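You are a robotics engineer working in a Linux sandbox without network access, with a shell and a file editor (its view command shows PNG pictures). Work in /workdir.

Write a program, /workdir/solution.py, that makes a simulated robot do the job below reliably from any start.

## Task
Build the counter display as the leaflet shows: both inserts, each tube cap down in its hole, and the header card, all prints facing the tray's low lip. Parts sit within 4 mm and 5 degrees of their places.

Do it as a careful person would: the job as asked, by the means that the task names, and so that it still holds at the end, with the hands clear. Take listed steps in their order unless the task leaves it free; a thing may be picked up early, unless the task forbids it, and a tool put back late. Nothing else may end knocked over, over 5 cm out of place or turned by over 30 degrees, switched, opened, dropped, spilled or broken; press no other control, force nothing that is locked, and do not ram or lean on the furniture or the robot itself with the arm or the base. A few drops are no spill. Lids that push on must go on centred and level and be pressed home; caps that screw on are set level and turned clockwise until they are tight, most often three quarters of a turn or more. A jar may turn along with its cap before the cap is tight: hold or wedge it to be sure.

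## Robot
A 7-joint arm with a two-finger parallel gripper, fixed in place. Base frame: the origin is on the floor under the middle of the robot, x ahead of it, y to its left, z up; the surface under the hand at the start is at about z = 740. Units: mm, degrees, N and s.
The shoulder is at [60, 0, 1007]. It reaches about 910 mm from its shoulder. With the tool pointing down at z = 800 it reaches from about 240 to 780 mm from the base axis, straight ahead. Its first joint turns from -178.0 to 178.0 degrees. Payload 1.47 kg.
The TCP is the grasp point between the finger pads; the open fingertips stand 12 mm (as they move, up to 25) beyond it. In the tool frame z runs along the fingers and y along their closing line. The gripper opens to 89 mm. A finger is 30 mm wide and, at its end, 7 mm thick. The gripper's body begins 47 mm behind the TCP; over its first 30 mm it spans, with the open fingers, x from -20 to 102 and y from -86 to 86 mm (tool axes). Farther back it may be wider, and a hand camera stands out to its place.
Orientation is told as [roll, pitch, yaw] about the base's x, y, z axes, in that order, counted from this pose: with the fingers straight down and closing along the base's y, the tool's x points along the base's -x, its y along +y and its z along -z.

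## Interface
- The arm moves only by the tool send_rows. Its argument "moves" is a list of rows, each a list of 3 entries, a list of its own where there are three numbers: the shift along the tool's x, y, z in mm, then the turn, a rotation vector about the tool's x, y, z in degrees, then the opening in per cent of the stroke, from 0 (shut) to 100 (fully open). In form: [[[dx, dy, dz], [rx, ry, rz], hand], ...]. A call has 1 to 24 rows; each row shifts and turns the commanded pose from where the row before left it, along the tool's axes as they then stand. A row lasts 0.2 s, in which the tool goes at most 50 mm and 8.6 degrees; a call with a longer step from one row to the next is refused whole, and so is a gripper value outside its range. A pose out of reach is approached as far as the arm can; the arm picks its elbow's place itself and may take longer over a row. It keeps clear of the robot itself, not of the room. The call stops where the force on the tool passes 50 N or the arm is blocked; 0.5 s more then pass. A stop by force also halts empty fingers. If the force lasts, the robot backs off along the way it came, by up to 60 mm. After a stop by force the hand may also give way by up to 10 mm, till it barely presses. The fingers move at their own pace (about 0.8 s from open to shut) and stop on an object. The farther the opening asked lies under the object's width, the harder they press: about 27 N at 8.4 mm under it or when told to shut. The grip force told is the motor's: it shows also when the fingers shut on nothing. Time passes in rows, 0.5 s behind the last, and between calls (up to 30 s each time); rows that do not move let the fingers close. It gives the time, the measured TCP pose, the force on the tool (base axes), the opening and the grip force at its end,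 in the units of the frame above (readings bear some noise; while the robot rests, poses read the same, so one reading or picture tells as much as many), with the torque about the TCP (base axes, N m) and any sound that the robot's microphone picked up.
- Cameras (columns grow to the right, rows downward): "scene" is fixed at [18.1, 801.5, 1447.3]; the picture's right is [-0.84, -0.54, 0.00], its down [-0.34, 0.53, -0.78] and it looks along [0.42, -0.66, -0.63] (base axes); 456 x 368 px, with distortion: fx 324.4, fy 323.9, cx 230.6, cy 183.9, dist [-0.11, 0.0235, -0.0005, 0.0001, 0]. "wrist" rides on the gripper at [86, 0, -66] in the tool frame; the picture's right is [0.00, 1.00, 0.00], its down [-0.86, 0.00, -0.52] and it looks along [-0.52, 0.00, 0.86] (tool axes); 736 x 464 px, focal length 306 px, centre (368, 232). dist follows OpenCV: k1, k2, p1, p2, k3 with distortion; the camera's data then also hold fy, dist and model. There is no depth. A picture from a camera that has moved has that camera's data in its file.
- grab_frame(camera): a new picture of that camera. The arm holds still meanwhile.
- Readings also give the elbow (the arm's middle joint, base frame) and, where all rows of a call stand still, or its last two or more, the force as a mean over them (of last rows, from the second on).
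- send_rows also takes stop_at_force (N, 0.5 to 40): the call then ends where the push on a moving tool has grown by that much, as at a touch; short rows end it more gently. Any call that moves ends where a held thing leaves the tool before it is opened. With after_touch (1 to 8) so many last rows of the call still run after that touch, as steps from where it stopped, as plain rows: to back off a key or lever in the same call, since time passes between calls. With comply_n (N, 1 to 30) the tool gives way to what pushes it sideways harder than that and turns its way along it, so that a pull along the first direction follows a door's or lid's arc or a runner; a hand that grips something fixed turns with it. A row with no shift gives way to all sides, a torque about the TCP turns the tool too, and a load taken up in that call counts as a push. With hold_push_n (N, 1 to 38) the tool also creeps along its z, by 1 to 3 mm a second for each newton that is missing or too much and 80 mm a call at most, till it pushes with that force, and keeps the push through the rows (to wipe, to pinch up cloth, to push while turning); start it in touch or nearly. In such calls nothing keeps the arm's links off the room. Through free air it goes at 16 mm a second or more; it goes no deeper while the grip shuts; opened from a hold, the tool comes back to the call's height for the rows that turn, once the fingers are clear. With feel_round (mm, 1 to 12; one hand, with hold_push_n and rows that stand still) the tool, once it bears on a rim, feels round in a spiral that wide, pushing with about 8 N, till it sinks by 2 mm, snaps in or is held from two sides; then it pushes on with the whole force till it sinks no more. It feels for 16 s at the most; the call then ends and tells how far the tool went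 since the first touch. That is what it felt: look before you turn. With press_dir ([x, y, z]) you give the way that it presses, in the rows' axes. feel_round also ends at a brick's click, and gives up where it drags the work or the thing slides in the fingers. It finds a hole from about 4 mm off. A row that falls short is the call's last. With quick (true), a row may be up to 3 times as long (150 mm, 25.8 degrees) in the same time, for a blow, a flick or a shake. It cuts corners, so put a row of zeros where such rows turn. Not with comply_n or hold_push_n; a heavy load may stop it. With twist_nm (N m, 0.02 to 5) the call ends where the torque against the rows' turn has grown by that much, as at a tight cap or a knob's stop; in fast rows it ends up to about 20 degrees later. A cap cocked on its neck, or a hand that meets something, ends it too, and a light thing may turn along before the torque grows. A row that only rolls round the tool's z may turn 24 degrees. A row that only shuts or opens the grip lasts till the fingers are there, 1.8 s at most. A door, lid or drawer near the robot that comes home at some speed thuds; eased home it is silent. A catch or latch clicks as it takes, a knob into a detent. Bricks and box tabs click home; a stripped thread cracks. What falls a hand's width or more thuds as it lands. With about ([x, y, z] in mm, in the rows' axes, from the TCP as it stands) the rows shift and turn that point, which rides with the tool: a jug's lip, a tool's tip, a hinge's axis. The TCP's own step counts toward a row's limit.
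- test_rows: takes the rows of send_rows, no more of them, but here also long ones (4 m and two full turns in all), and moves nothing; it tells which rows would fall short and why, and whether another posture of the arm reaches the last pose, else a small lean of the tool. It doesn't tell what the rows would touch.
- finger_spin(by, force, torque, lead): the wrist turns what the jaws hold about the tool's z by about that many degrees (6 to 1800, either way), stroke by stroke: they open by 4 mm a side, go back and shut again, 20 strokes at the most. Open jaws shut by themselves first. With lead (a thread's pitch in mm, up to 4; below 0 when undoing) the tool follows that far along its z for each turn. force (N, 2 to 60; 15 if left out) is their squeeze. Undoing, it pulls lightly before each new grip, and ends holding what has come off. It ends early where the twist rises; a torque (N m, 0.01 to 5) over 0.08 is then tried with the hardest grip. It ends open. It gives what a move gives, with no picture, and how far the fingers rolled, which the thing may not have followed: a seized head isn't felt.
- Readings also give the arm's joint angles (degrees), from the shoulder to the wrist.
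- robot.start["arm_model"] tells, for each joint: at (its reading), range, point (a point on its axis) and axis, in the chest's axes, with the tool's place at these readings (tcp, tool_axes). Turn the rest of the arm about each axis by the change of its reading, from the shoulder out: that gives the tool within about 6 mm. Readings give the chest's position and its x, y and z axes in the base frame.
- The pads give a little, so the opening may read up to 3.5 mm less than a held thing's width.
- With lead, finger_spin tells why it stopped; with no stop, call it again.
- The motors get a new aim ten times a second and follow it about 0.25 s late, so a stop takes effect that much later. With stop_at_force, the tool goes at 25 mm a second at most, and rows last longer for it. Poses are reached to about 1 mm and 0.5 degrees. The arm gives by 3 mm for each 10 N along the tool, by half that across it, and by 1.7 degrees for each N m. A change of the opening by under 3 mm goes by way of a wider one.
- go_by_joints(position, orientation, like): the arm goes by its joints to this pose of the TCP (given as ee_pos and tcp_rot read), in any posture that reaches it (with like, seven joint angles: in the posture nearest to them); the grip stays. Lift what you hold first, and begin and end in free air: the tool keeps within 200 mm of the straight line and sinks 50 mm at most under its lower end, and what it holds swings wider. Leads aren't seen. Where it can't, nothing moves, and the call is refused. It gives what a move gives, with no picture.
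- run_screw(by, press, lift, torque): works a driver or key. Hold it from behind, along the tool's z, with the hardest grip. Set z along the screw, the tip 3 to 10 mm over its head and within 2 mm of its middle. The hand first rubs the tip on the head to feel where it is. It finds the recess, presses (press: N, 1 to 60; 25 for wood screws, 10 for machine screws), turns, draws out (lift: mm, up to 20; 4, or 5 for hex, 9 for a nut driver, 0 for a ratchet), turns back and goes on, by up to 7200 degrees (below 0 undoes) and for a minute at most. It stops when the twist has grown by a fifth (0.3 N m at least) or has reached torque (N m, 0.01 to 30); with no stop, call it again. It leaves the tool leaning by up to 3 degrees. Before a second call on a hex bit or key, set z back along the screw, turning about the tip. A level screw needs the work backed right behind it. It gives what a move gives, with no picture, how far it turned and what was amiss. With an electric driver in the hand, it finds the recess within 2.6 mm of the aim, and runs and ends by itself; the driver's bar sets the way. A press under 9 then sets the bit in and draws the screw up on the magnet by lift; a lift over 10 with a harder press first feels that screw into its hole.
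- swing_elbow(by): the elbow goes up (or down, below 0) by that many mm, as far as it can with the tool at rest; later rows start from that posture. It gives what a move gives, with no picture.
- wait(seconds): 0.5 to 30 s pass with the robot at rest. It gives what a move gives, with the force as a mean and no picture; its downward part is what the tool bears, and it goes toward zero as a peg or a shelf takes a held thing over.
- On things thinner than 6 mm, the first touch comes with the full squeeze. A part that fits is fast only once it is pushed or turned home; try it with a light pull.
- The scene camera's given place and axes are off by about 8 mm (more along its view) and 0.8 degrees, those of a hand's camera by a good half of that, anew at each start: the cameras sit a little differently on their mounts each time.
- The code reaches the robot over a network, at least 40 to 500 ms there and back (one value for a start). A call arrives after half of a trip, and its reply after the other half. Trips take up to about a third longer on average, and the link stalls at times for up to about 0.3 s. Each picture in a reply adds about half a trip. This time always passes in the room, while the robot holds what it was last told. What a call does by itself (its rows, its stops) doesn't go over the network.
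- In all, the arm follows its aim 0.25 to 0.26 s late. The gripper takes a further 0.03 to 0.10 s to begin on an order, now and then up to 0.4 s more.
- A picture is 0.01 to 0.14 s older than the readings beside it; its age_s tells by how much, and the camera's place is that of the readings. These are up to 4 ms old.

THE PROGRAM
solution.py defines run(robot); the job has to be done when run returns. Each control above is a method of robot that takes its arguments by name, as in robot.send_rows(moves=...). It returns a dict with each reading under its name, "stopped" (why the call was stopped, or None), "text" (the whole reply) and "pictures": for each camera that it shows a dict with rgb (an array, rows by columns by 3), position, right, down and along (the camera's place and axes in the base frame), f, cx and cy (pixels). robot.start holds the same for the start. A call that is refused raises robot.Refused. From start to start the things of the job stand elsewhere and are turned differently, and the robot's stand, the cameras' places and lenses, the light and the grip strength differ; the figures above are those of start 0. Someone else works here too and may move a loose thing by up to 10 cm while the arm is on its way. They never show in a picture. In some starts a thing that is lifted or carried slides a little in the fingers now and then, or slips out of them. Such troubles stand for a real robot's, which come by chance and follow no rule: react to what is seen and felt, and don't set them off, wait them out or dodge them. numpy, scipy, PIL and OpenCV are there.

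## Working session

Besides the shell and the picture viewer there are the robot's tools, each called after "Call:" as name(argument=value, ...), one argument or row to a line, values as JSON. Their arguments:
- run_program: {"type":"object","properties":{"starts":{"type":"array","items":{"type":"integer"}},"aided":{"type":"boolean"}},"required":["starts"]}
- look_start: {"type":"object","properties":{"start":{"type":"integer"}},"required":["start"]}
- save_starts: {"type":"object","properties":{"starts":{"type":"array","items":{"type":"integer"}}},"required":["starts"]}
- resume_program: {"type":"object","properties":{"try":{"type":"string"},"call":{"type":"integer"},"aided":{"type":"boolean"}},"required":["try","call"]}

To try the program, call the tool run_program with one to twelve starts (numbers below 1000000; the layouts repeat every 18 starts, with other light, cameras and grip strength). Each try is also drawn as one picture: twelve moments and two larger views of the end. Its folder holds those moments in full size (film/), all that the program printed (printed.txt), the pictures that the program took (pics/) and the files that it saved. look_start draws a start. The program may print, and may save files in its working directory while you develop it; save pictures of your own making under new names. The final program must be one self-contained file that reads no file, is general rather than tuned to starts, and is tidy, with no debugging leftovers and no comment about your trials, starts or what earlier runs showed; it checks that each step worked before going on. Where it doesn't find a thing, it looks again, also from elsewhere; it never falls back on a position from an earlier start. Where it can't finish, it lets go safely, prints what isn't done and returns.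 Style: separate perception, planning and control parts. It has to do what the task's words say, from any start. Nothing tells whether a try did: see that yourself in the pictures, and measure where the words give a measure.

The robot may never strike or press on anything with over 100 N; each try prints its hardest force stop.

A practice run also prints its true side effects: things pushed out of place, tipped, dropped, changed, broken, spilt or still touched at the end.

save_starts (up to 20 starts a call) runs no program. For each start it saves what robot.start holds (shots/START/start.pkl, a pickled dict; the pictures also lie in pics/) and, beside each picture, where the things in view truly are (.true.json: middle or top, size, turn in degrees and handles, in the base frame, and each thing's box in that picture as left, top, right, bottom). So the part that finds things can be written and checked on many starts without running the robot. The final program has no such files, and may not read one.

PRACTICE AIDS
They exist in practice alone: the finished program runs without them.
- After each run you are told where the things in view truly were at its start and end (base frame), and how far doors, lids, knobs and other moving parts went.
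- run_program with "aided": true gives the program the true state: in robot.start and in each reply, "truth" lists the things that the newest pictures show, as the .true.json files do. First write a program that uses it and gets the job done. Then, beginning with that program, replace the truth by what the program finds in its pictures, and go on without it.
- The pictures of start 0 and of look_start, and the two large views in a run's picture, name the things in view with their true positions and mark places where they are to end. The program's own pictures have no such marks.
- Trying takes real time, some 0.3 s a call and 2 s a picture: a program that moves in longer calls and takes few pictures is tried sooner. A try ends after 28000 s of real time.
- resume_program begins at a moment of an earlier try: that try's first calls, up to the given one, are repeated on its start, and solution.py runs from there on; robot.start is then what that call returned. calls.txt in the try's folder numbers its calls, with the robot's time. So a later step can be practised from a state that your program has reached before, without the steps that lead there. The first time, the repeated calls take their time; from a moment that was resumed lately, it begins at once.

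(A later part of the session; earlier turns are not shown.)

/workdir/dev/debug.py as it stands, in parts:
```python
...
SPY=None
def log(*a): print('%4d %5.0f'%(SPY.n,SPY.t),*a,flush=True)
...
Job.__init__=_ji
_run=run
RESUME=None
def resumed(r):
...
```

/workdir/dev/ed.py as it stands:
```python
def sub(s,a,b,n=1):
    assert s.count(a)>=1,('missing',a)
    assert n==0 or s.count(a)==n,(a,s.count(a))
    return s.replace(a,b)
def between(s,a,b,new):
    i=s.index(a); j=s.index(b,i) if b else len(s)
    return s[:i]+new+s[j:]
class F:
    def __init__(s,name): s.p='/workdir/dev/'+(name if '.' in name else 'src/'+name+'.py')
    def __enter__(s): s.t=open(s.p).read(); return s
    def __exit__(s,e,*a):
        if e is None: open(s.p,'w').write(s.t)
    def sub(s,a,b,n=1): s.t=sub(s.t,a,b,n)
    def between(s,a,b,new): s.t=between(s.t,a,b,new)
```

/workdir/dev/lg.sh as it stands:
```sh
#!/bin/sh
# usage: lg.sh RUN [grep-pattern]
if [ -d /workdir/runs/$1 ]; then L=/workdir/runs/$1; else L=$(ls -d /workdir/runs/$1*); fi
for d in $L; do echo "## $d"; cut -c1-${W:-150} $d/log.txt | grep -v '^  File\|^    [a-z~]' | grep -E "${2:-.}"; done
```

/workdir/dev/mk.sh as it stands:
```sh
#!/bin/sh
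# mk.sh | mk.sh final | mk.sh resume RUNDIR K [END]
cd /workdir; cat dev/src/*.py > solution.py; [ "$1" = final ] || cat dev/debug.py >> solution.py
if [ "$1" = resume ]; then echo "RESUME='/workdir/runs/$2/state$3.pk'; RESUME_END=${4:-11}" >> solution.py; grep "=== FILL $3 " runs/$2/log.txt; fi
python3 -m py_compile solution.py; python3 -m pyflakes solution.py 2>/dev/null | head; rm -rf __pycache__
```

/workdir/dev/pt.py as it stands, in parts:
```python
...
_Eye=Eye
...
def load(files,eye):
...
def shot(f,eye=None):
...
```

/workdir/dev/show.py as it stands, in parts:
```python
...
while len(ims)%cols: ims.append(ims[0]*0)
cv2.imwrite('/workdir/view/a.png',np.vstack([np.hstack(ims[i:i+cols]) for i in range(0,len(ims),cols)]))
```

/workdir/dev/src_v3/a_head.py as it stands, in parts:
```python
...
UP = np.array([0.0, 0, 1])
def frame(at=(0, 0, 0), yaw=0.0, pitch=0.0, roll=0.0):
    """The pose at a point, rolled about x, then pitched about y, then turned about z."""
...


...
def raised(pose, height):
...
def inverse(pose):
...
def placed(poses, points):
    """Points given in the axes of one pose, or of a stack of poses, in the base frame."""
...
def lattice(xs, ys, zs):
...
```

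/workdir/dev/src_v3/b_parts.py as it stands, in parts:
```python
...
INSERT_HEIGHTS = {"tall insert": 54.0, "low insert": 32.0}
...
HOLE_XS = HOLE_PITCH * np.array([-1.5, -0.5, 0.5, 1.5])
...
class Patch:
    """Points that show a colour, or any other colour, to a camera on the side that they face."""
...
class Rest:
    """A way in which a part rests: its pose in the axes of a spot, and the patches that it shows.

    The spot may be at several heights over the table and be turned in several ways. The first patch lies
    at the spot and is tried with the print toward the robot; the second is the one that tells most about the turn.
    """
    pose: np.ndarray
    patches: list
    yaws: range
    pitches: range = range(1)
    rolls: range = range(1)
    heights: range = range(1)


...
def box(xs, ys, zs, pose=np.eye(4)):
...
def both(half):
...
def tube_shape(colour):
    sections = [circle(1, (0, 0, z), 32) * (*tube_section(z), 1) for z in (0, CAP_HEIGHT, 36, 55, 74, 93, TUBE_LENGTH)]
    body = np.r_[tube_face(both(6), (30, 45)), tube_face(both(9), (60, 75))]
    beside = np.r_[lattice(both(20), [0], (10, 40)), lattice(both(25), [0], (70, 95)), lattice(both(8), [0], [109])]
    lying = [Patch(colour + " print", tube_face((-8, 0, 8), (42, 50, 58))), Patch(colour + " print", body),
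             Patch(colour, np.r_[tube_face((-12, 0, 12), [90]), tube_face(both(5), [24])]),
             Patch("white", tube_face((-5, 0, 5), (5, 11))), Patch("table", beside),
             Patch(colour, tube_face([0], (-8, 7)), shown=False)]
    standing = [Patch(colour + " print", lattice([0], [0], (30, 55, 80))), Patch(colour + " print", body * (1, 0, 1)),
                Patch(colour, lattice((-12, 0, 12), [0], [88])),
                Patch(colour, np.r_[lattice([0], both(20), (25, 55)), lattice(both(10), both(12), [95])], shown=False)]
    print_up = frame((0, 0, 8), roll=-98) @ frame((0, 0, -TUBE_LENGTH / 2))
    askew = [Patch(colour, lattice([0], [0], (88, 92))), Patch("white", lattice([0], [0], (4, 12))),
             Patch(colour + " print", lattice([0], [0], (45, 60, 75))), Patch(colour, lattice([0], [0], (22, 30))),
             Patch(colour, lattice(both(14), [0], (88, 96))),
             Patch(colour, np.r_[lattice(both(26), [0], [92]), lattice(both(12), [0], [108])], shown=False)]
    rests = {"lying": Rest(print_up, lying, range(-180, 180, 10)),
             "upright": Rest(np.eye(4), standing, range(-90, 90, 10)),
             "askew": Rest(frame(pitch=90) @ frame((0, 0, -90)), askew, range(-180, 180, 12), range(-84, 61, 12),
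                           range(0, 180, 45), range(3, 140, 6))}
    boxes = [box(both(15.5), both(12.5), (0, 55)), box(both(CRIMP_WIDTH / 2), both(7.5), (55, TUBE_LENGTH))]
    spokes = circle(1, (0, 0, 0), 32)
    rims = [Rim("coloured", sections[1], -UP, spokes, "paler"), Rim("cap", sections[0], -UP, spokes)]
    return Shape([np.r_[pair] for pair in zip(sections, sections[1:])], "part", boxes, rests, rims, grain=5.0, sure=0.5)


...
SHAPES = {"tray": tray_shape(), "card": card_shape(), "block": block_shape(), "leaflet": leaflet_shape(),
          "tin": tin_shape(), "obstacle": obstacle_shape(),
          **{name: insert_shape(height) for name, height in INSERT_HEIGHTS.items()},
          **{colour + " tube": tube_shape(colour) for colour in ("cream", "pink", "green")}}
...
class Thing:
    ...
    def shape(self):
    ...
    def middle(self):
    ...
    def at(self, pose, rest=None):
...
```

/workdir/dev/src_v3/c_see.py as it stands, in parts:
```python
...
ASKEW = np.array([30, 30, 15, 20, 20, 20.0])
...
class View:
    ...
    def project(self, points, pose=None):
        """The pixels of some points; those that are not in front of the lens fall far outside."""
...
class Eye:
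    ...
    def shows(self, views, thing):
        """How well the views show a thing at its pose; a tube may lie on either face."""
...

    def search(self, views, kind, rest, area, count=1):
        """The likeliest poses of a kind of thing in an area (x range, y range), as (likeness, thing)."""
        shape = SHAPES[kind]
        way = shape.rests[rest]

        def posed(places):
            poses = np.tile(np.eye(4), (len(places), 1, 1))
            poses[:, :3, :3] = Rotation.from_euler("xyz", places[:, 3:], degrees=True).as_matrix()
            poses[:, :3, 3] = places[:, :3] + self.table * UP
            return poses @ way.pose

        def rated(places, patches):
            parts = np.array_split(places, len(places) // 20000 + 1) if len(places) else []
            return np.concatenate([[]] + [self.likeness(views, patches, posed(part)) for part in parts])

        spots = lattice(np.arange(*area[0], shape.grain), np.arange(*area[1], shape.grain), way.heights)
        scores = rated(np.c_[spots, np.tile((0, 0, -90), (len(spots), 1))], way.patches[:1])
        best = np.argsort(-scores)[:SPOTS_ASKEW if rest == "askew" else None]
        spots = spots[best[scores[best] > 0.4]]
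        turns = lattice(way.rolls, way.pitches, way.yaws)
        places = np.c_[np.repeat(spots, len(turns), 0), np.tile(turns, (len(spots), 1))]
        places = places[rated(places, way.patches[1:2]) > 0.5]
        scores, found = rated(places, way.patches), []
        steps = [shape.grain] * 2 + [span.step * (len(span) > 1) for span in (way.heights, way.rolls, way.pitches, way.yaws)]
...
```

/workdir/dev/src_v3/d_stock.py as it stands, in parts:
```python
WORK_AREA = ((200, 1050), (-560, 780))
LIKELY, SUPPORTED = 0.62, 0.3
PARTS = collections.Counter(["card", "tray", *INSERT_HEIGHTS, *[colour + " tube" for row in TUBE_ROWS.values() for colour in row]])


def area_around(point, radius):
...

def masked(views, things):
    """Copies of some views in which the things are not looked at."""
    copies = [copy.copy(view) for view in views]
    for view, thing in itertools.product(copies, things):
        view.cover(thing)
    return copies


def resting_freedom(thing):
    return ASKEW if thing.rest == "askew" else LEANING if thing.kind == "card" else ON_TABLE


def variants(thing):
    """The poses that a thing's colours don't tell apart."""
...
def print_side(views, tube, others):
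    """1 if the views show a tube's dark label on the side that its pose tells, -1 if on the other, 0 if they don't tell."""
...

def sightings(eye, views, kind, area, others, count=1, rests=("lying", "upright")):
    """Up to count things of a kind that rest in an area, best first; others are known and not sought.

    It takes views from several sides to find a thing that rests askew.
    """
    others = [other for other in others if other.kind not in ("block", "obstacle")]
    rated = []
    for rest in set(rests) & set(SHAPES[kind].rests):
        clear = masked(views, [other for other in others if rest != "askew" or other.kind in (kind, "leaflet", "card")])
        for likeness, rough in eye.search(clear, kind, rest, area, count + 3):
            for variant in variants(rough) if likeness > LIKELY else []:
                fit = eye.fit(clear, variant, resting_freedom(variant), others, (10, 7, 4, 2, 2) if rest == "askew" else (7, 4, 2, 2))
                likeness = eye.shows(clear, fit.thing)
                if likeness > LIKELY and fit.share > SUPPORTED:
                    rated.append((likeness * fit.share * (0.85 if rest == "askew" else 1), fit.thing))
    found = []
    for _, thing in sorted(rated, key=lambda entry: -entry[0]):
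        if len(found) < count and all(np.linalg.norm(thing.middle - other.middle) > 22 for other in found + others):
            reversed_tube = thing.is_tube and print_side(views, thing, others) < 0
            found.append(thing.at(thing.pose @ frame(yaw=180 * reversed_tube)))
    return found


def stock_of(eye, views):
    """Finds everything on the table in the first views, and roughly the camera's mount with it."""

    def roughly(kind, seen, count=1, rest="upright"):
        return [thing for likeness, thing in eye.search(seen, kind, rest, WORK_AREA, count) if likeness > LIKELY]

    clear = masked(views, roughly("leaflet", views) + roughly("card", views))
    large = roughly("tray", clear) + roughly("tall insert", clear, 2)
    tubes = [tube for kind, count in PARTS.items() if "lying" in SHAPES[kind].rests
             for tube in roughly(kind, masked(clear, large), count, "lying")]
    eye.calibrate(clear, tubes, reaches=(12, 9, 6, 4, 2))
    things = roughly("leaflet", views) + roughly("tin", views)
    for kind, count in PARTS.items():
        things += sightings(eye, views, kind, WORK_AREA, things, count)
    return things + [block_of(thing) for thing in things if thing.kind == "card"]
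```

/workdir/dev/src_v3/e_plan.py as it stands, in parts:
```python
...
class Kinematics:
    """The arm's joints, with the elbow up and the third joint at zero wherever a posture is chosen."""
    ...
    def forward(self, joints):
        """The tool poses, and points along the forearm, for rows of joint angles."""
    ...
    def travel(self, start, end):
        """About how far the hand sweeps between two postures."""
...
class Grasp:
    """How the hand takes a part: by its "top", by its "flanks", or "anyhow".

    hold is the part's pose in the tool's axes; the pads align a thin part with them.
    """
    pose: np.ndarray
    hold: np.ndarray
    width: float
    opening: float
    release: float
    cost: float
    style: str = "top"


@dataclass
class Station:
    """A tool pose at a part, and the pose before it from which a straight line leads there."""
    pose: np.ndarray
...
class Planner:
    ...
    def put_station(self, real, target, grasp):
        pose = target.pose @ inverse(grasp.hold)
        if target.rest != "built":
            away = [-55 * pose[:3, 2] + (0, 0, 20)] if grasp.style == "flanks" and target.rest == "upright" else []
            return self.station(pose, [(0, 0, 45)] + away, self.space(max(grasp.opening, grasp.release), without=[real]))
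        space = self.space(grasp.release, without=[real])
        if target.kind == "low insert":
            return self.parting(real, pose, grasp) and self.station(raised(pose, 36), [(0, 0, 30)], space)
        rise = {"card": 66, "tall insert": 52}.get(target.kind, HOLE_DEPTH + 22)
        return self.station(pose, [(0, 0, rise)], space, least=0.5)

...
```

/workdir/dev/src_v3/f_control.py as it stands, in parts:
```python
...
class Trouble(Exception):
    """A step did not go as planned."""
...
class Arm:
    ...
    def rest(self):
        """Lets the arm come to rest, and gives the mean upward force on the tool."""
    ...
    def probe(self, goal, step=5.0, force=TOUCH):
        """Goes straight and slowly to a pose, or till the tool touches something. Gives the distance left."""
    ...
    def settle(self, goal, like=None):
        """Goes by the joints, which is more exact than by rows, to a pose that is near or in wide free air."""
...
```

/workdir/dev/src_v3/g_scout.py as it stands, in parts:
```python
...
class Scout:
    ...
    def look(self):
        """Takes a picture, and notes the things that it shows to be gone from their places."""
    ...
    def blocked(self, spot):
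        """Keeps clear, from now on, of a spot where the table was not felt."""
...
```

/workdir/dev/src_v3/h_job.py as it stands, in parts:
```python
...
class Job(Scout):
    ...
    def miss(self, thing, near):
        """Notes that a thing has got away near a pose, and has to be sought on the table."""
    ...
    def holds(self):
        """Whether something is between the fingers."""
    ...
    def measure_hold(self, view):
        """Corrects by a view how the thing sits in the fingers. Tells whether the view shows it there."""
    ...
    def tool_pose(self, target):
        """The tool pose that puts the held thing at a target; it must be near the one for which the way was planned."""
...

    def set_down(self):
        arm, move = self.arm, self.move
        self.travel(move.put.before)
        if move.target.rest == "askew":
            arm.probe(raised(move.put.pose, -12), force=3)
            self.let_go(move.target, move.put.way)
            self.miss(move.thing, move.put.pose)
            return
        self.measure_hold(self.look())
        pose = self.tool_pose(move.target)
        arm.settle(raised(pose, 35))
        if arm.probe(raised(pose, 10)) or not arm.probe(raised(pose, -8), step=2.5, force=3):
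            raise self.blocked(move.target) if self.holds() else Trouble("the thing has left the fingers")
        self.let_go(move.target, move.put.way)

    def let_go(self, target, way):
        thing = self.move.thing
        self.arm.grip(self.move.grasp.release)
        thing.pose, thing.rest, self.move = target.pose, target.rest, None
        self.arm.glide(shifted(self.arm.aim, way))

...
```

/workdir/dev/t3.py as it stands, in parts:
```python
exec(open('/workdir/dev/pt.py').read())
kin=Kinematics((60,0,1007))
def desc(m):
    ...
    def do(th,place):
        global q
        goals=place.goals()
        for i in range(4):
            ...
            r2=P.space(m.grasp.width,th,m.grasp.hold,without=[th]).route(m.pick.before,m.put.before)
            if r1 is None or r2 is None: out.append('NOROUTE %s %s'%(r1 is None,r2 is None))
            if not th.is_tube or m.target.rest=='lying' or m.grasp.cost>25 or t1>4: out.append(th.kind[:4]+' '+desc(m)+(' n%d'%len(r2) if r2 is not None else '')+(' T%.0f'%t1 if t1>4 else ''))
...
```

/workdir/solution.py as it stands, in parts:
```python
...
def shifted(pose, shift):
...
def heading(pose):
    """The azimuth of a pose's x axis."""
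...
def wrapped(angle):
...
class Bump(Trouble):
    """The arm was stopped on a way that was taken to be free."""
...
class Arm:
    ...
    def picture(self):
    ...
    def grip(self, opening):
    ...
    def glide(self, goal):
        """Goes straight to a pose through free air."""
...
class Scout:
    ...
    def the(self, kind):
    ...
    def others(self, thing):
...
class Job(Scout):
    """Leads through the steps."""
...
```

```bash
cd /workdir; cat > /tmp/e.py <<'EOF'
exec(open('/workdir/dev/ed.py').read())
with F('e_plan') as f:
    f.sub('''    hold is the part's pose in the tool's axes; the pads align a thin part with them.
    """''','''    hold is the part's pose in the tool's axes; the pads align a thin part with them.
    first_hold is what it was before the part slid.
    """''')
    f.sub('''    style: str = "top"

''','''    style: str = "top"

    def __post_init__(self):
        self.first_hold = self.hold

''')
    f.sub('''        pose = target.pose @ inverse(grasp.hold)
        if target.rest != "built":''','''        pose = target.pose @ inverse(grasp.first_hold if target.rest in ("lying", "askew") else grasp.hold)
        if target.rest != "built":''')
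with F('h_job') as f:
    f.between('    def set_down(self):','    def let_go(','''    def set_down(self):
        """Lowers the held thing till it touches the table. One that is to stand is measured first."""
        arm, move, standing = self.arm, self.move, self.move.target.rest == "upright"
        self.travel(move.put.before)
        if standing:
            self.measure_hold(self.look())
        pose = self.tool_pose(move.target) if standing else move.put.pose
        arm.settle(raised(pose, 35))
        felt = not arm.probe(raised(pose, 10)) and arm.probe(raised(pose, -10), step=2.5, force=3)
        if not self.holds():
            raise Trouble(f"the {move.thing.kind} has left the fingers")
        if standing and not felt:
            raise self.blocked(move.target)
        self.let_go(move.target, move.put.way)
        if not felt or move.target.rest == "askew":
            self.miss(move.thing, pose)

''')
with F('t3.py') as f:
    f.sub("            if r1 is None or r2 is None: out","""            if r2 is not None:
                js=np.vstack([kin.between(a,b,16) for a,b in zip(r2,r2[1:])]); ps=kin.forward(js)[0]@m.grasp.hold
                mid=placed(ps,th.shape.middle[None])[:,0]; ins=np.array([cv2.pointPolygonTest(P.ground,tuple(p[:2]),True) for p in mid])
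                low=placed(ps,th.shape.corners)[...,2].min(1)-740
                loc=placed(inverse(tray.pose),mid); over=(np.abs(loc[:,0])<125)&(np.abs(loc[:,1])<90)
                ST.append((th.kind[-4:]+m.target.rest[0],ins.min()-min(ins[0],ins[-1],20),low.max(),np.linalg.norm(np.diff(mid,axis=0),axis=1).sum(),np.linalg.norm(np.diff(mid,axis=0),axis=1)[over[1:]].sum()))
            if r1 is None or r2 is None: out""")
    f.sub("kin=Kinematics((60,0,1007))","kin=Kinematics((60,0,1007)); ST=[]")
open('/workdir/dev/t3.py','a').write("""for k in sorted({s[0] for s in ST}):
    a=np.array([s[1:] for s in ST if s[0]==k]); print('STAT',k,len(a),'outside',np.sort(a[:,0])[:6].round(),'height',np.percentile(a[:,1],[50,90,100]).round(),'len %d over %d'%tuple(a[:,2:].mean(0)))
""")
EOF
python3 /tmp/e.py; dev/mk.sh; (python3 dev/t3.py 0 9 > /tmp/a.txt 2>&1 & python3 dev/t3.py 9 18 > /tmp/b.txt 2>&1; wait); cat /tmp/a.txt /tmp/b.txt | grep -E "STAT|FAIL|NOROUTE|LOOP|Error" | cut -c1-300
```

```text
STAT cardb 9 outside [  6.  39.  56. 109. 131. 137.] height [ 85. 203. 207.] len 357 over 145
STAT sertb 18 outside [24. 28. 60. 74. 79. 79.] height [ 78. 109. 109.] len 263 over 124
STAT sertu 8 outside [21. 24. 28. 72. 73. 74.] height [ 60. 183. 315.] len 336 over 72
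STAT tubeb 72 outside [ 9.  9. 31. 49. 51. 52.] height [ 85. 195. 203.] len 320 over 160
STAT tubel 18 outside [-6. -2.  0.  0.  0.  4.] height [ 70. 123. 234.] len 161 over 0
STAT tubeu 72 outside [-54. -20.  -8.  -6.  -5.  -4.] height [ 70.  96. 169.] len 186 over 4
STAT cardb 9 outside [ 24.  28.  40.  45.  75. 115.] height [165. 210. 210.] len 426 over 202
STAT sertb 18 outside [26. 52. 74. 74. 74. 79.] height [ 75. 108. 113.] len 302 over 117
STAT sertu 2 outside [26. 73.] height [63. 64. 65.] len 398 over 93
STAT tubeb 72 outside [10. 38. 46. 52. 53. 54.] height [105. 198. 258.] len 339 over 160
STAT tubel 22 outside [-9. -4.  0.  0.  0.  0.] height [ 70.  70. 227.] len 150 over 0
STAT tubeu 72 outside [-46.  -8.  -5.  -2.  -2.  -1.] height [ 70.  91. 239.] len 182 over 5
```

```bash
cd /workdir; cat > /tmp/e.py <<'EOF'
exec(open('/workdir/dev/ed.py').read())
with F('debug.py') as f:
    f.sub("_run=run\n","""DROPS={}
_seat=Job.seat
def _dseat(s,place):
    k=[i for i,q in enumerate(s.places) if q is place][0]
    if DROPS.get(k):
        d=DROPS[k].pop(0); a=s.arm; s.travel(s.move.put.before); R=s.the('tray').pose[:3,:3]
        log('=== DROP',k,d)
        if d[2]>0: a.glide(raised(a.aim,d[2]))
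        a.glide(shifted(a.aim,R@(d[0],d[1],0)))
        if d[2]<0: a.glide(raised(a.aim,d[2]))
        o=a.opening; a.grip(a.width+12); a.rest(); a.glide(raised(a.aim,25)); a.grip(o)
        s.arm.picture(); th=s.move.thing; P=s.the('tray').pose
        log('  fell',[(placed(inverse(P),np.array([t['centre']],float))[0].round().tolist(),round(wrapped(t['yaw']-heading(P))),t.get('tilt')) for t in SPY.truth if t['kind']==th.kind and not any(np.linalg.norm(o.middle-t['centre'])<6 for o in s.others(th))])
        raise Bump('dropped')
    return _seat(s,place)
Job.seat=_dseat
_run=run
""")
EOF
python3 /tmp/e.py; cat >> dev/mk.sh <<'EOF'
[ -n "$DROPS" ] && echo "DROPS=$DROPS" >> solution.py; true
EOF
sed -i 's/^if \[ "\$1" = resume \]; then echo "RESUME=/if [ "$1" = resume ]; then echo "RESUME=/' dev/mk.sh
DROPS="{2:[(0,0,0)],3:[(5,3,0)],4:[(47,0,0)],5:[(0,-56,0)]}" dev/mk.sh resume 023_start38 2 6; tail -2 solution.py
```

```text
 162   280 === FILL 2 pink tube [70.5  0.  36. ]
RESUME='/workdir/runs/023_start38/state2.pk'; RESUME_END=6
DROPS={2:[(0,0,0)],3:[(5,3,0)],4:[(47,0,0)],5:[(0,-56,0)]}
```

Call:
resume_program(
  try="023_start38",
  call=162,
  aided=true,
)

```text
start 38: the program ran to its end; ended at 3690 s after 1802 calls; force stops 0; side effects: none; picture: runs/026_start38/film.png
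truly, at the start (base frame, mm): display tray middle [635.0, 79.0, 759.0], turned 100.0 degrees; tall display insert middle [730.0, 348.0, 767.0], turned 101.0 degrees; low display insert middle [606.0, 310.0, 756.0], turned -74.0 degrees; header card middle [594.0, -248.0, 848.0], turned -99.0 degrees; body cream travel tube middle [543.0, 479.0, 748.0], turned -89.0 degrees; body cream travel tube middle [434.0, -193.0, 748.0], turned -97.0 degrees; foot balm travel tube middle [437.0, 269.0, 748.0], turned -92.0 degrees; foot balm travel tube middle [440.0, -359.0, 748.0], turned -120.0 degrees; foot balm travel tube middle [441.0, -76.0, 748.0], turned -103.0 degrees; hand cream travel tube middle [464.0, 330.0, 748.0], turned -91.0 degrees; hand cream travel tube middle [482.0, -265.0, 748.0], turned -97.0 degrees; hand cream travel tube middle [458.0, 149.0, 748.0], turned -60.0 degrees
truly, at the end (base frame, mm): display tray middle [631.0, 94.0, 759.0], turned 97.0 degrees; tall display insert middle [608.0, 93.0, 771.0], turned 97.0 degrees; low display insert middle [663.0, 97.0, 760.0], turned -83.0 degrees; header card middle [594.0, -248.0, 848.0], turned -99.0 degrees; body cream travel tube middle [660.0, 15.0, 814.0], turned 110.0 degrees; body cream travel tube middle [611.0, 69.0, 830.0], turned 97.0 degrees; foot balm travel tube middle [599.0, 163.0, 830.0], turned 97.0 degrees; foot balm travel tube middle [605.0, 116.0, 830.0], turned 96.0 degrees; foot balm travel tube middle [676.0, 119.0, 784.0], turned -180.0 degrees; hand cream travel tube middle [464.0, 330.0, 748.0], turned -91.0 degrees; hand cream travel tube middle [482.0, -265.0, 748.0], turned -97.0 degrees; hand cream travel tube middle [458.0, 149.0, 748.0], turned -60.0 degrees
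[] troubles 26 finds 26 misfits 6
calls 1802 pics 370 sim 3689 real 1803 cpu 308 <run_path>.Unfinished: could not place the cream tube: it is lost END card [335.5, 164.0, 2.0] rest [227.9, 157.0, 98.0]
```

```bash
cd /workdir; W=185 dev/lg.sh 026 'FILL|DROP|fell|TROUBLE|FIND|found|take|took|confirm|enter|DRAG|MISSED' | sed 's/np.float64//g' | head -75
```

```text
## /workdir/runs/026_start38
   0     0 === FILL 2 pink tube [70.5  0.  36. ]
   0     0 take pink tube lying [440.4 -76.4 748.4] -> upright [482.7 -74.8 790.4] flanks cost 12/0/68
  10   289   took w 31.9
  19   306 take pink tube upright [482.7 -74.8 790.4] -> built [598.  143.6 830.4] top cost 0/0/14
  29   324   took w 5.9
  31   331 === DROP 2 (0, 0, 0)
  38   338   fell [([53.0, 28.0, 97.0], 3, 24)]
  38   338   TROUBLE dropped
  39   340 FIND pink tube [599.5 143.9 748.4]
  84   422   found False lying [599.5 143.9 748.4] err [   0.5   17.9  -88.6 -114.3] tilt 24
  84   422 take pink tube lying [437.2 269.  748.4] -> upright [482.7 250.2 790.4] flanks cost 12/0/84
  94   447   took w 31.6
 103   464 take pink tube upright [482.7 250.2 790.4] -> built [596.8 143.7 830.4] top cost 0/0/11
 114   483   took w 6.1
 120   494   enter False at [-0.1  0.6 42.1] [-0.6, 0.6, 1.5] [0.0, 0.03, 0.03]
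 126   501   enter False at [ 0.5  0.4 42.2] [0.2, -0.1, 1.8] [-0.03, -0.01, 0.01]
 132   508   enter False at [ 1.  -0.5 41.4] [0.4, 0.1, 1.4] [0.01, 0.0, -0.01]
 138   515   enter False at [ 0.6 -0.1 41.7] [-0.2, 0.8, 1.8] [0.01, -0.01, 0.01]
 144   522   enter False at [ 0.8  0.2 41.6] [-0.3, 1.1, 2.6] [0.02, 0.04, -0.01]
 150   529   enter False at [ 1.1  0.7 42. ] [-1.1, 0.0, 2.5] [-0.01, -0.01, -0.02]
 150   529   TROUBLE it does not go in
 162   552 take pink tube upright [482.7  25.2 790.4] -> built [601.9 141.6 830.4] top cost 0/0/16
 172   566   took w 5.9
 184   587   enter True at [0.8 0.2 0.1] [-0.2, 0.6, -1.0] [-0.03, 0.01, 0.03]
 188   591   confirm True err [-0.2 -0.4  0.4  0.3] tilt 0
 188   591 === FILL 3 pink tube [23.5  0.  36. ]
 188   591 take pink tube lying [ 439.9 -359.2  748.4] -> upright [482.7 -74.8 790.4] flanks cost 12/0/76
 199   614   took w 31.7
 209   635 take pink tube upright [482.7 -74.8 790.4] -> built [609.3  95.3 830.4] top cost 0/0/13
 219   652   took w 5.9
 221   658 === DROP 3 (5, 3, 0)
 228   666   fell [([-52.0, -52.0, 44.0], -32, 98), ([20.0, -48.0, 44.0], 83, 98)]
 228   666   TROUBLE dropped
 229   668 FIND pink tube [605.6  99.  748.4]
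 245   699   found True askew [696.3  35.  784.2] err [-0.7  0.   0.2  0.2] tilt 98
 245   699 take pink tube askew [696.3  35.  784.2] -> askew [507.7 -49.8 752.3] anyhow cost 32/0/44
 255   724   took w 30.9
 262   737 FIND pink tube [504.6 -45.9 748.4]
 278   767   found True lying [507.5 -50.  748.4] err [-0.5 -0.   0.4  0.5] tilt 98
 278   767 take pink tube lying [507.5 -50.  748.4] -> lying [482.7 -49.8 748.4] flanks cost 0/0/66
 288   797   took w 30.0
 295   808 take pink tube lying [482.7 -49.8 748.4] -> upright [482.7 -74.8 790.4] flanks cost 2/0/55
 305   823   took w 30.3
 314   840 take pink tube upright [482.7 -74.8 790.4] -> built [607.4  94.6 830.4] top cost 0/0/12
 325   858   took w 6.1
 338   879   enter True at [-0.6  0.7  0.3] [-0.1, -1.2, 0.3] [-0.03, 0.04, -0.01]
 342   883   confirm True err [-0.5  0.3  0.4 -0.3] tilt 0
 342   883 === FILL 4 cream tube [-23.5   0.   36. ]
 342   883 take cream tube lying [ 433.9 -193.1  748.4] -> upright [482.7 -99.8 790.4] flanks cost 21/0/63
 352   902   took w 31.5
 362   921 take cream tube upright [482.7 -99.8 790.4] -> built [614.6  48.8 830.4] top cost 0/0/13
 373   940   took w 6.0
 375   945 === DROP 4 (47, 0, 0)
 382   953   fell [([-50.0, 12.0, 66.0], -99, 98)]
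 382   953   TROUBLE dropped
 383   955 FIND cream tube [607.4  95.4 748.4]
 399   987   found True askew [631.9  25.3 806.1] err [-0.1  0.3  0.1  0. ] tilt 98
 399   987 take cream tube askew [631.9  25.3 806.1] -> askew [482.7 -24.8 752.1] anyhow cost 0/0/33
 409  1013   took w 27.7
 416  1025 FIND cream tube [469.9  -3.6 748.4]
 432  1055   found True lying [483.1 -25.1 748.4] err [ 0.1 -0.1  0.4  0.1] tilt 98
 432  1055 take cream tube lying [483.1 -25.1 748.4] -> upright [482.7 -49.8 790.4] flanks cost 2/0/52
 442  1080   took w 30.5
 451  1097 take cream tube upright [482.7 -49.8 790.4] -> built [610.4  69.6 830.4] top cost 0/0/12
 462  1116   took w 6.1
 475  1136   enter True at [-1.1  0.5 -0.2] [0.2, 0.3, -0.2] [0.0, 0.02, -0.01]
 479  1140   confirm True err [-0.9  1.3  0.4 -0. ] tilt 0
 479  1140 === FILL 5 cream tube [-70.5   0.   36. ]
 479  1140 take cream tube lying [542.7 478.9 748.4] -> lying [582.7 400.2 748.4] flanks cost 0/0/95
 489  1162   took w 29.9
 496  1174 take cream tube lying [582.7 400.2 748.4] -> upright [607.7 300.2 790.4] flanks cost 2/0/53
 506  1190   took w 30.4
 515  1207 take cream tube upright [607.7 300.2 790.4] -> built [615.9  23.6 830.4] top cost 0/0/12
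 525  1225   took w 5.7
```

View /workdir/runs/026_start38/film.png

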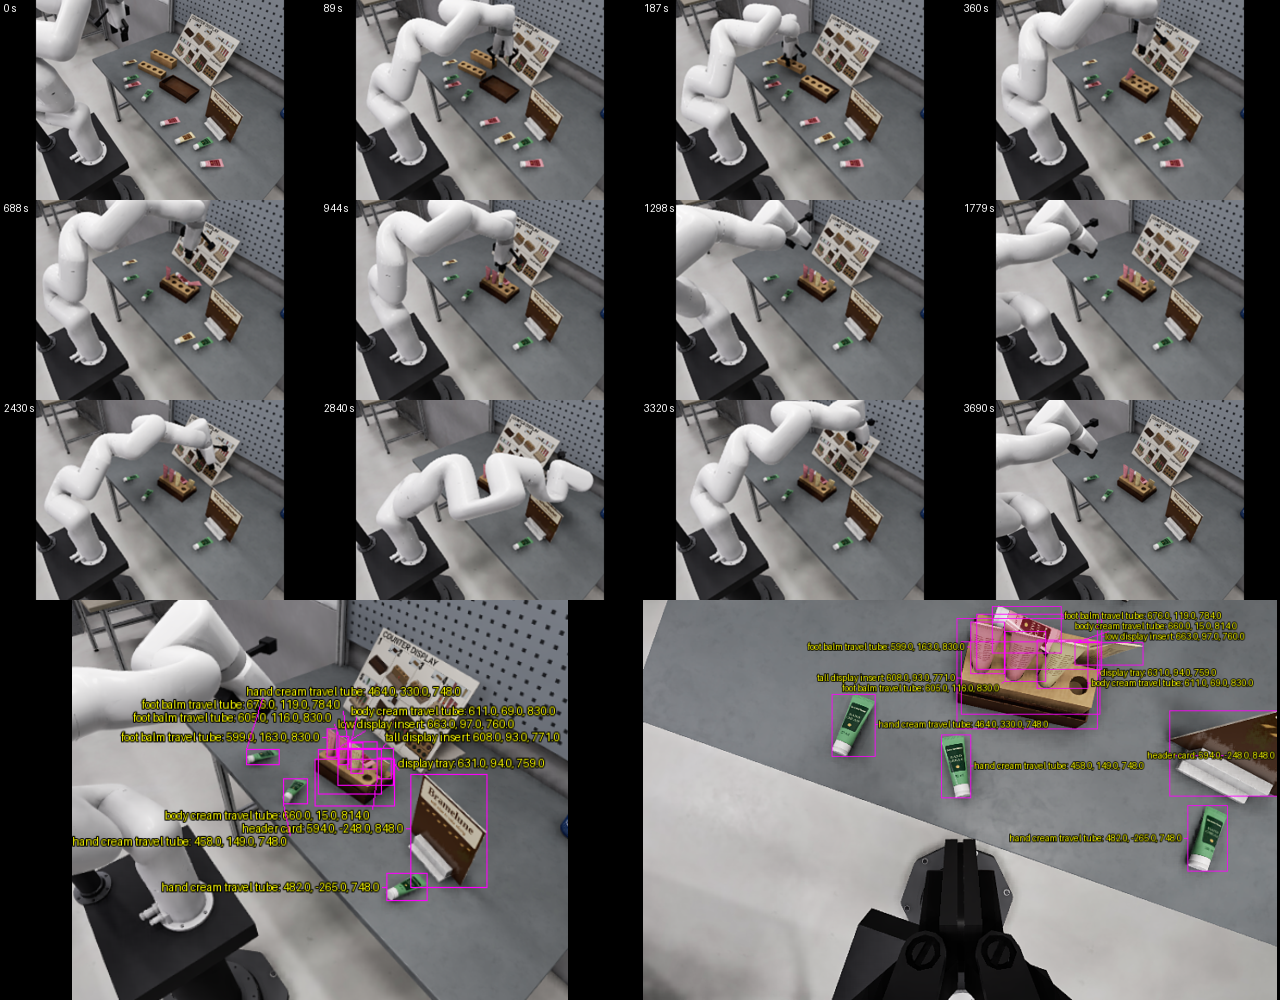

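```bash
cd /workdir; cat dev/pt.py; cat dev/t10.py | head -40; python3 - <<'EOF'
import pickle,glob
for f in sorted(glob.glob('/workdir/runs/026_start38/p*.pkl'))[:100]:
    c=pickle.load(open(f,'rb'))['call']
    if 36<c<90 or 525<c<600: print(f[-8:-4],c,end='; ')
EOF
W=185 dev/lg.sh 026 'DROP|fell|found' | sed -n '13,17p'
```

```text
import pickle,glob,sys,time
for f in ('a_head','b_parts','c_see','d_stock','e_plan'): exec(open(f'/workdir/dev/src/{f}.py').read())
_Eye=Eye
NOM=np.array([[0,-np.cos(np.radians(31)),-np.sin(np.radians(31)),86],[1,0,0,0],[0,-np.sin(np.radians(31)),np.cos(np.radians(31)),-66],[0,0,0,1.]])
def Eye():
    return _Eye(dict(position=NOM[:3,3],right=NOM[:3,0],down=NOM[:3,1],along=NOM[:3,2]),np.eye(4))
def toolof(d): r=d['rot']; return frame(d['ee'],r[2],r[1],r[0])@np.diag([-1.,1,-1,1])
np.set_printoptions(precision=2,suppress=True,linewidth=170)
NAMES={'display tray':'tray','tall display insert':'tall insert','low display insert':'low insert','header card':'card','body cream travel tube':'cream tube','foot balm travel tube':'pink tube','hand cream travel tube':'green tube','display leaflet':'leaflet','slotted block':'block'}
def load(files,eye):
    views=[];T={}
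    for f in files:
        d=pickle.load(open(f,'rb')); views.append(View(d['pic'],toolof(d),eye)); views[-1].d=d
        for t in d['truth'] or []: T[(t['name'],tuple(t['centre']))]=t
    return views,[dict(t,kind=NAMES.get(t['name'],t['name'])) for t in T.values()]
def err(th,T):
    m=th.middle
    if th.kind=='leaflet': m=placed(th.pose,np.array([[0,96.5,132.]]))[0]
    c=[t for t in T if t['kind']==th.kind]
    if not c: return np.r_[m[:2],0]
    t=min(c,key=lambda t:np.linalg.norm(t['centre']-m)); dy=wrapped(heading(th.pose)-t['yaw'])
    if 'insert' in th.kind: dy=(dy+90)%180-90
    return np.r_[(m-t['centre'])[:2],dy]
def draw(view,things,scale=1,reach=None):
    im=cv2.resize(np.clip(view.rgb,0,255).astype(np.uint8)[:,:,::-1],None,fx=scale,fy=scale,interpolation=cv2.INTER_CUBIC)
    m=cv2.resize((~view.open).astype(np.uint8),None,fx=scale,fy=scale,interpolation=cv2.INTER_NEAREST)>0
    im[m]=im[m]//2+np.uint8([60,0,0])
    for th in things:
        for line in [silhouette(view,th)]+[rim_line(view,th,r) for r in th.shape.rims]:
            for u in view.project(placed(th.pose,line[0])): cv2.circle(im,tuple(((u+.5)*scale).astype(int)),0 if scale<2 else 1,(0,0,255),-1)
        if reach:
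            for e in edges_of(view,th,reach,[o for o in things if o is not th]):
                for u in e.pixels: cv2.circle(im,tuple(((u+.5)*scale).astype(int)),0 if scale<2 else 1,(0,255,0),-1)
    return im
RUNS=sorted(glob.glob('/workdir/runs/009_*')+glob.glob('/workdir/runs/010_*'))
def topdown(W,title='',sc=0.55,extra=()):
    im=np.full((int(800*sc),int(1200*sc),3),235,np.uint8)
    f=lambda P:np.c_[(700-P[:,1])*sc,(950-P[:,0])*sc].astype(np.int32)
    col={'tray':(30,50,90),'card':(0,0,0),'block':(160,160,160),'leaflet':(255,200,200),'tin':(200,80,0),'tall insert':(60,140,190),'low insert':(110,190,230),'cream tube':(120,200,200),'pink tube':(160,110,240),'green tube':(80,160,60)}
    for t in sorted(W,key=lambda t:(t.kind!='leaflet',t.kind!='tray')):
        cv2.fillConvexPoly(im,cv2.convexHull(f(placed(t.pose,t.shape.corners))),col[t.kind])
        if t.is_tube: cv2.circle(im,tuple(f(placed(t.pose,np.array([[0,0,8.]])))[0]),3,(0,0,0),-1)
        if t.kind=='tray': cv2.polylines(im,[f(placed(t.pose,np.array([[-99,60,0],[99,60,0.]])))],0,(0,0,255),2)
    for r in (320,690): cv2.circle(im,tuple(f(np.array([[60,0.]]))[0]),int(r*sc),(200,200,200),1)
    for P in extra:
        for u in f(P): cv2.circle(im,tuple(u),1,(0,0,255),-1)
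    cv2.putText(im,title,(4,16),0,0.55,(0,0,0),1); return im
def shot(f,eye=None):
    d=pickle.load(open(f,'rb')); p=d['pic']; p['rgb']=cv2.imdecode(p['png'],1)
    if eye is None:
        eye=Eye(); eye.mount,eye.table,eye.grey=d['mount'],d['table'],d['grey']; eye.given=d.get('given',NOM)
    v=View(p,d['tool'],eye); v.d=d; v.things=[Thing(*t) for t in d['things']]
    for t in v.things:
        if t.rest=='held': t.pose=d['tool']@d['hold']
    v.truth=d['truth']; v.held=next((t for t in v.things if t.rest=='held'),None)
    v.get=lambda k:[t for t in v.things if t.kind==k][0]
    return v
exec(open('/workdir/dev/pt.py').read())
import re
for run in sorted(glob.glob('/workdir/runs/02[23]_*')):
  L=open(run+'/log.txt').read(); out=[]
  for k in sorted(set(re.findall(r'refit p(\d+) (?:tray|tall insert|low insert)',L))):
    v=shot(run+'/p%s.pkl'%k); tray=v.get('tray'); built=[t for t in v.things if t.rest=='built']; parts=[tray]+built
    if not re.search(r'refit p%s tray'%k,L) or (run.endswith('40') and int(k)>44): continue
    whole=replace(tray,riders=tuple(p.at(inverse(tray.pose)@p.pose) for p in built))
    fit=v.eye.steady_fit(v,whole,ON_TABLE,[np.zeros(6)],[t for t in v.things if t not in parts])
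    for p in parts: p.pose=fit.thing.pose@inverse(whole.pose)@p.pose
    e=[]
    for p in parts:
        if not p.is_tube and p.kind!='card':
            f=v.eye.steady_fit(v,p,NESTED,[np.zeros(6)],[o for o in v.things if o is not p])
            if f.share>p.shape.sure: p.pose=f.thing.pose
            e.append('%.1f'%np.abs(err(p,v.truth)[:2]).max()+('' if f.share>p.shape.sure else '!'))
    out.append('%d:%d/%d(%s)'%(int(k),fit.count,100*fit.share,' '.join(e)))
  print(run[-11:],*out)
p003 38; p004 43; p005 47; p006 51; p007 56; p008 60; p009 64; p010 68; p011 72; p012 76; p013 80; p014 84; p015 89; p069 534; p070 539; p071 543; p072 547; p073 552; p074 556; p075 560; p076 564; p077 568; p078 572; p079 576; p080 580; p081 585; p082 589; p083 593; p084 598;  527  1233 === DROP 5 (0, -56, 0)
 534  1242   fell [([-83.0, -19.0, 74.0], 13, 23)]
 580  1327   found False lying [672.1  29.6 748.4] err [ 12.1  14.6 -65.6  96.2] tilt 23
 639  1438   found False lying [851.7 -15.7 748.4] err [191.7 -30.7 -65.6 153.1] tilt 23
 698  1550   found False lying [852.2 -14.9 748.4] err [192.2 -29.9 -65.6 153.7] tilt 23
```

```bash
cd /workdir; cat > dev/crops.py <<'EOF'
exec(open('/workdir/dev/pt.py').read())
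# crops.py RUN half scale cols k... : crops around the tray
run,half,sc,cols=sys.argv[1],int(sys.argv[2]),float(sys.argv[3]),int(sys.argv[4]); ims=[]
for k in sys.argv[5:]:
    v=shot(glob.glob('/workdir/runs/%s*/p%03d.pkl'%(run,int(k)))[0]); c=v.project(v.get('tray').middle[None]+(0,0,40))[0].astype(int)
    im=cv2.copyMakeBorder(v.d['pic']['rgb'][:,:,::-1],400,400,400,400,0)[c[1]+400-half:c[1]+400+half,c[0]+400-half:c[0]+400+half]
    im=cv2.resize(im,None,fx=sc,fy=sc,interpolation=cv2.INTER_CUBIC); cv2.putText(im,k,(4,14),0,0.5,(0,255,255),1); ims.append(im)
while len(ims)%cols: ims.append(0*ims[0])
cv2.imwrite('/workdir/view/a.png',np.vstack([np.hstack(ims[i:i+cols]) for i in range(0,len(ims),cols)]))
EOF
python3 dev/crops.py 026 100 1.5 4 4 5 6 7 70 71 72 73
```

```text
(no output)
```

View /workdir/view/a.png

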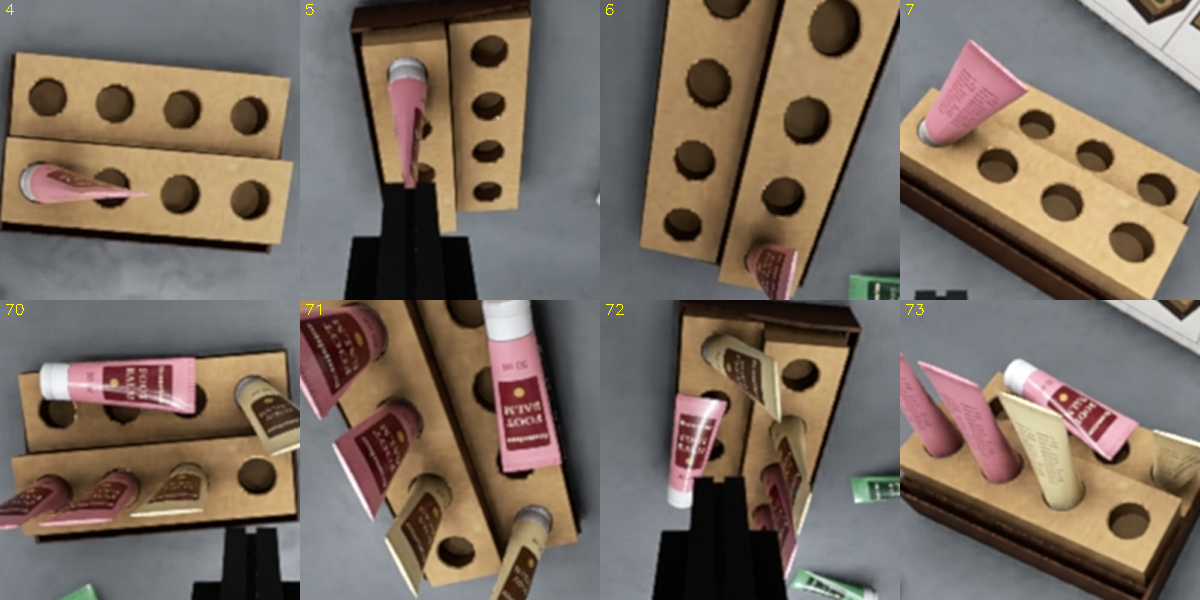

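```bash
cd /workdir; cat > /tmp/e.py <<'EOF'
exec(open('/workdir/dev/ed.py').read())
with F('b_parts') as f:
    f.between('    askew = [Patch(colour, lattice([0], [0], (88, 92)))','    boxes = [box(both(15.5)','''    neck, crimp = (Patch(colour, lattice([0], [0], heights)) for heights in ((22, 30), (88, 92)))
    aloft = [Patch(colour + " print", lattice([0], [0], (45, 60, 75))), Patch(colour, lattice(both(14), [0], (88, 96))),
             Patch(colour, np.r_[lattice(both(26), [0], [92]), lattice(both(12), [0], [108])], shown=False)]
    rests = {"lying": Rest(print_up, lying, range(-180, 180, 10)),
             "upright": Rest(np.eye(4), standing, range(-90, 90, 10)),
             "askew": Rest(frame(pitch=90) @ frame((0, 0, -90)), [crimp, Patch("white", lattice([0], [0], (4, 12))), neck, *aloft],
                           range(-180, 180, 12), range(-84, 61, 12), range(0, 180, 45), range(3, 140, 6)),
             "wedged": Rest(frame((0, 0, -12)), [neck, crimp, *aloft],
                            range(-90, 90, 20), range(-30, 31, 6), range(-30, 31, 6), range(-6, 9, 7))}
''')
    f.sub("The spot may be at several heights over the table and be turned","The spot may be raised by several heights and be turned")
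with F('c_see') as f:
    f.sub('''    def search(self, views, kind, rest, area, count=1):
        """The likeliest poses of a kind of thing in an area (x range, y range), as (likeness, thing)."""''','''    def search(self, views, kind, rest, spots, count=1):
        """The likeliest poses of a kind of thing near some spots, as (likeness, thing)."""''')
    f.sub("poses[:, :3, 3] = places[:, :3] + self.table * UP","poses[:, :3, 3] = places[:, :3]")
    f.sub("spots = lattice(np.arange(*area[0], shape.grain), np.arange(*area[1], shape.grain), way.heights)","spots = np.vstack([spots + height * UP for height in way.heights])")
with F('d_stock') as f:
    f.sub('''def masked(views, things):''','''def table_spots(eye, kind, area):
    """The spots at which a kind of thing is sought in an area (x range, y range) of the table."""
    return lattice(*[np.arange(*span, SHAPES[kind].grain) for span in area], [eye.table])


def hole_mouths(things):
    return np.vstack([placed(thing.pose, lattice(HOLE_XS, [0], [INSERT_HEIGHTS[thing.kind]]))
                      for thing in things if thing.kind in INSERT_HEIGHTS])


def masked(views, things):''')
    f.sub('return ASKEW if thing.rest == "askew" else','return ASKEW if thing.rest in OFF_TABLE else')
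    f.sub('LIKELY, SUPPORTED = 0.62, 0.3\n','LIKELY, SUPPORTED = 0.62, 0.3\nOFF_TABLE = ("askew", "wedged")\n')
    f.between('def sightings(','def stock_of(','''def sightings(eye, views, kind, area, others, count=1, rests=("lying", "upright")):
    """Up to count things of a kind that rest in an area, best first; others are known and not sought.

    It takes views from several sides to find a thing that rests askew, or a tube that is wedged in a hole.
    Such a tube counts as upright.
    """
    others = [other for other in others if other.kind not in ("block", "obstacle")]
    rated = []
    for rest in set(rests) & set(SHAPES[kind].rests):
        aloft = rest in OFF_TABLE
        clear = masked(views, [other for other in others if not aloft or other.kind in (kind, "leaflet", "card")])
        spots = hole_mouths(others) if rest == "wedged" else table_spots(eye, kind, area)
        for likeness, rough in eye.search(clear, kind, rest, spots, count + 3):
            for variant in variants(rough) if likeness > LIKELY else []:
                fit = eye.fit(clear, variant, resting_freedom(variant), others, (10, 7, 4, 2, 2) if aloft else (7, 4, 2, 2))
                likeness = eye.shows(clear, fit.thing)
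                if likeness > LIKELY and fit.share > SUPPORTED:
                    rated.append((likeness * fit.share * (0.85 if aloft else 1), fit.thing))
    found = []
    for _, thing in sorted(rated, key=lambda entry: -entry[0]):
        if len(found) < count and all(np.linalg.norm(thing.middle - other.middle) > 22 for other in found + others):
            reversed_tube = thing.is_tube and print_side(views, thing, others) < 0
            found.append(thing.at(thing.pose @ frame(yaw=180 * reversed_tube), "upright" if thing.rest == "wedged" else None))
    return found


''')
    f.sub('''        return [thing for likeness, thing in eye.search(seen, kind, rest, WORK_AREA, count) if likeness > LIKELY]''',
          '''        found = eye.search(seen, kind, rest, table_spots(eye, kind, WORK_AREA), count)
        return [thing for likeness, thing in found if likeness > LIKELY]''')
EOF
python3 /tmp/e.py; dev/mk.sh; cat > dev/t12.py <<'EOF'
exec(open('/workdir/dev/pt.py').read())
# t12.py RUN kind first count : replay a find
run,kind,a,n=sys.argv[1],sys.argv[2],int(sys.argv[3]),int(sys.argv[4])
fs=[glob.glob('/workdir/runs/%s*/p%03d.pkl'%(run,k))[0] for k in range(a,a+n)]
v0=shot(fs[-1]); views=[shot(f,v0.eye) for f in fs]; eye=v0.eye
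th=min([t for t in v0.things if t.kind==kind and t.rest!='built'],key=lambda t:np.linalg.norm(t.middle-views[0].pose[:3,3]-300*views[0].pose[:3,2]))
others=[t for t in v0.things if t is not th]; T=sum((v.truth for v in views),[])
_fit=_Eye.fit
def fit(s,views,t,*a,**k):
    f=_fit(s,views,t,*a,**k); print('  ',t.rest,f.thing.middle,'like %.2f>%.2f share %.2f n %d tilt %d'%(s.shows(views,t),s.shows(views,f.thing),f.share,f.count,np.degrees(np.arccos(f.thing.pose[2,2])))); return f
_Eye.fit=fit; t0=time.time()
for t in sightings(eye,views,kind,area_around(th.middle,190) if n<6 else WORK_AREA,others,rests=th.shape.rests):
    c=min([x for x in T if x['kind']==kind],key=lambda x:np.linalg.norm(x['centre']-t.middle))
    print('FOUND',t.rest,t.middle-c['centre'],'yaw',round(wrapped(heading(t.pose)-c['yaw'])),'tilt',c['tilt'],'print',t.is_tube and print_side(views,t,others))
print('t %.1f'%(time.time()-t0))
EOF
python3 dev/t12.py 026 'pink tube' 4 4; python3 dev/t12.py 026 'cream tube' 70 4;  python3 dev/t12.py 026 'cream tube' 74 7; python3 dev/t12.py 026 'cream tube' 85 7
```

```text
   wedged [598.75 125.53 837.28] like 0.91>0.83 share 0.42 n 111 tilt 23
   upright [584.28 151.61 790.38] like 0.83>0.66 share 0.27 n 11 tilt 0
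FOUND upright [-0.25 -0.47  0.28] yaw 0 tilt 24 print 1.0
t 3.4
   upright [645.9  -10.11 790.38] like 0.89>0.83 share 0.20 n 22 tilt 0
   upright [845.08 -18.99 790.38] like 0.81>0.50 share 0.15 n 12 tilt 0
   upright [659.8   21.45 790.38] like 0.80>0.71 share 0.20 n 7 tilt 0
   wedged [659.11  14.23 815.26] like 0.82>0.69 share 0.49 n 119 tilt 22
   lying [816.75  -7.94 748.38] like 0.73>0.34 share 0.05 n 9 tilt 98
   askew [840.81  -2.42 775.18] like 0.70>0.43 share 0.10 n 2 tilt 151
   askew [892.65 -15.19 742.66] like 0.66>0.58 share 0.15 n 11 tilt 85
FOUND upright [-0.89 -0.77  1.26] yaw -1 tilt 23 print 1.0
t 4.8
   wedged [654.95  16.74 815.47] like 0.77>0.59 share 0.51 n 156 tilt 22
   upright [645.52  25.86 790.38] like 0.83>0.75 share 0.20 n 12 tilt 0
   upright [660.01   5.33 790.38] like 0.69>0.62 share 0.12 n 18 tilt 0
t 9.4
   askew [917.73  33.69 828.13] like 0.91>0.91 share 0.00 n 0 tilt 104
   askew [887.59  23.88 878.95] like 0.89>0.53 share 0.06 n 28 tilt 106
   askew [979.18  43.98 783.67] like 0.86>0.86 share 0.00 n 0 tilt 104
   askew [930.39  74.86 815.91] like 0.87>0.87 share 0.00 n 0 tilt 85
   lying [831.49  18.44 748.38] like 0.71>0.71 share 0.14 n 15 tilt 98
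   lying [999.87   1.51 748.38] like 0.71>0.71 share 0.00 n 0 tilt 98
   lying [930.96  33.89 748.38] like 0.65>0.65 share 0.00 n 0 tilt 98
   lying [998.08 104.51 748.38] like 0.67>0.67 share 0.00 n 0 tilt 98
   upright [649.3   24.62 790.38] like 0.92>0.69 share 0.40 n 8 tilt 0
   upright [944.27  -0.55 790.38] like 0.88>0.88 share 0.00 n 0 tilt 0
   upright [840.27   4.66 790.38] like 0.88>0.88 share 0.00 n 0 tilt 0
   upright [905.74  24.8  790.38] like 0.79>0.79 share 0.00 n 0 tilt 0
   wedged [659.33  15.01 812.98] like 0.87>0.78 share 0.46 n 81 tilt 23
FOUND upright [-0.67  0.01 -1.02] yaw 179 tilt 23 print 0
t 15.8
```

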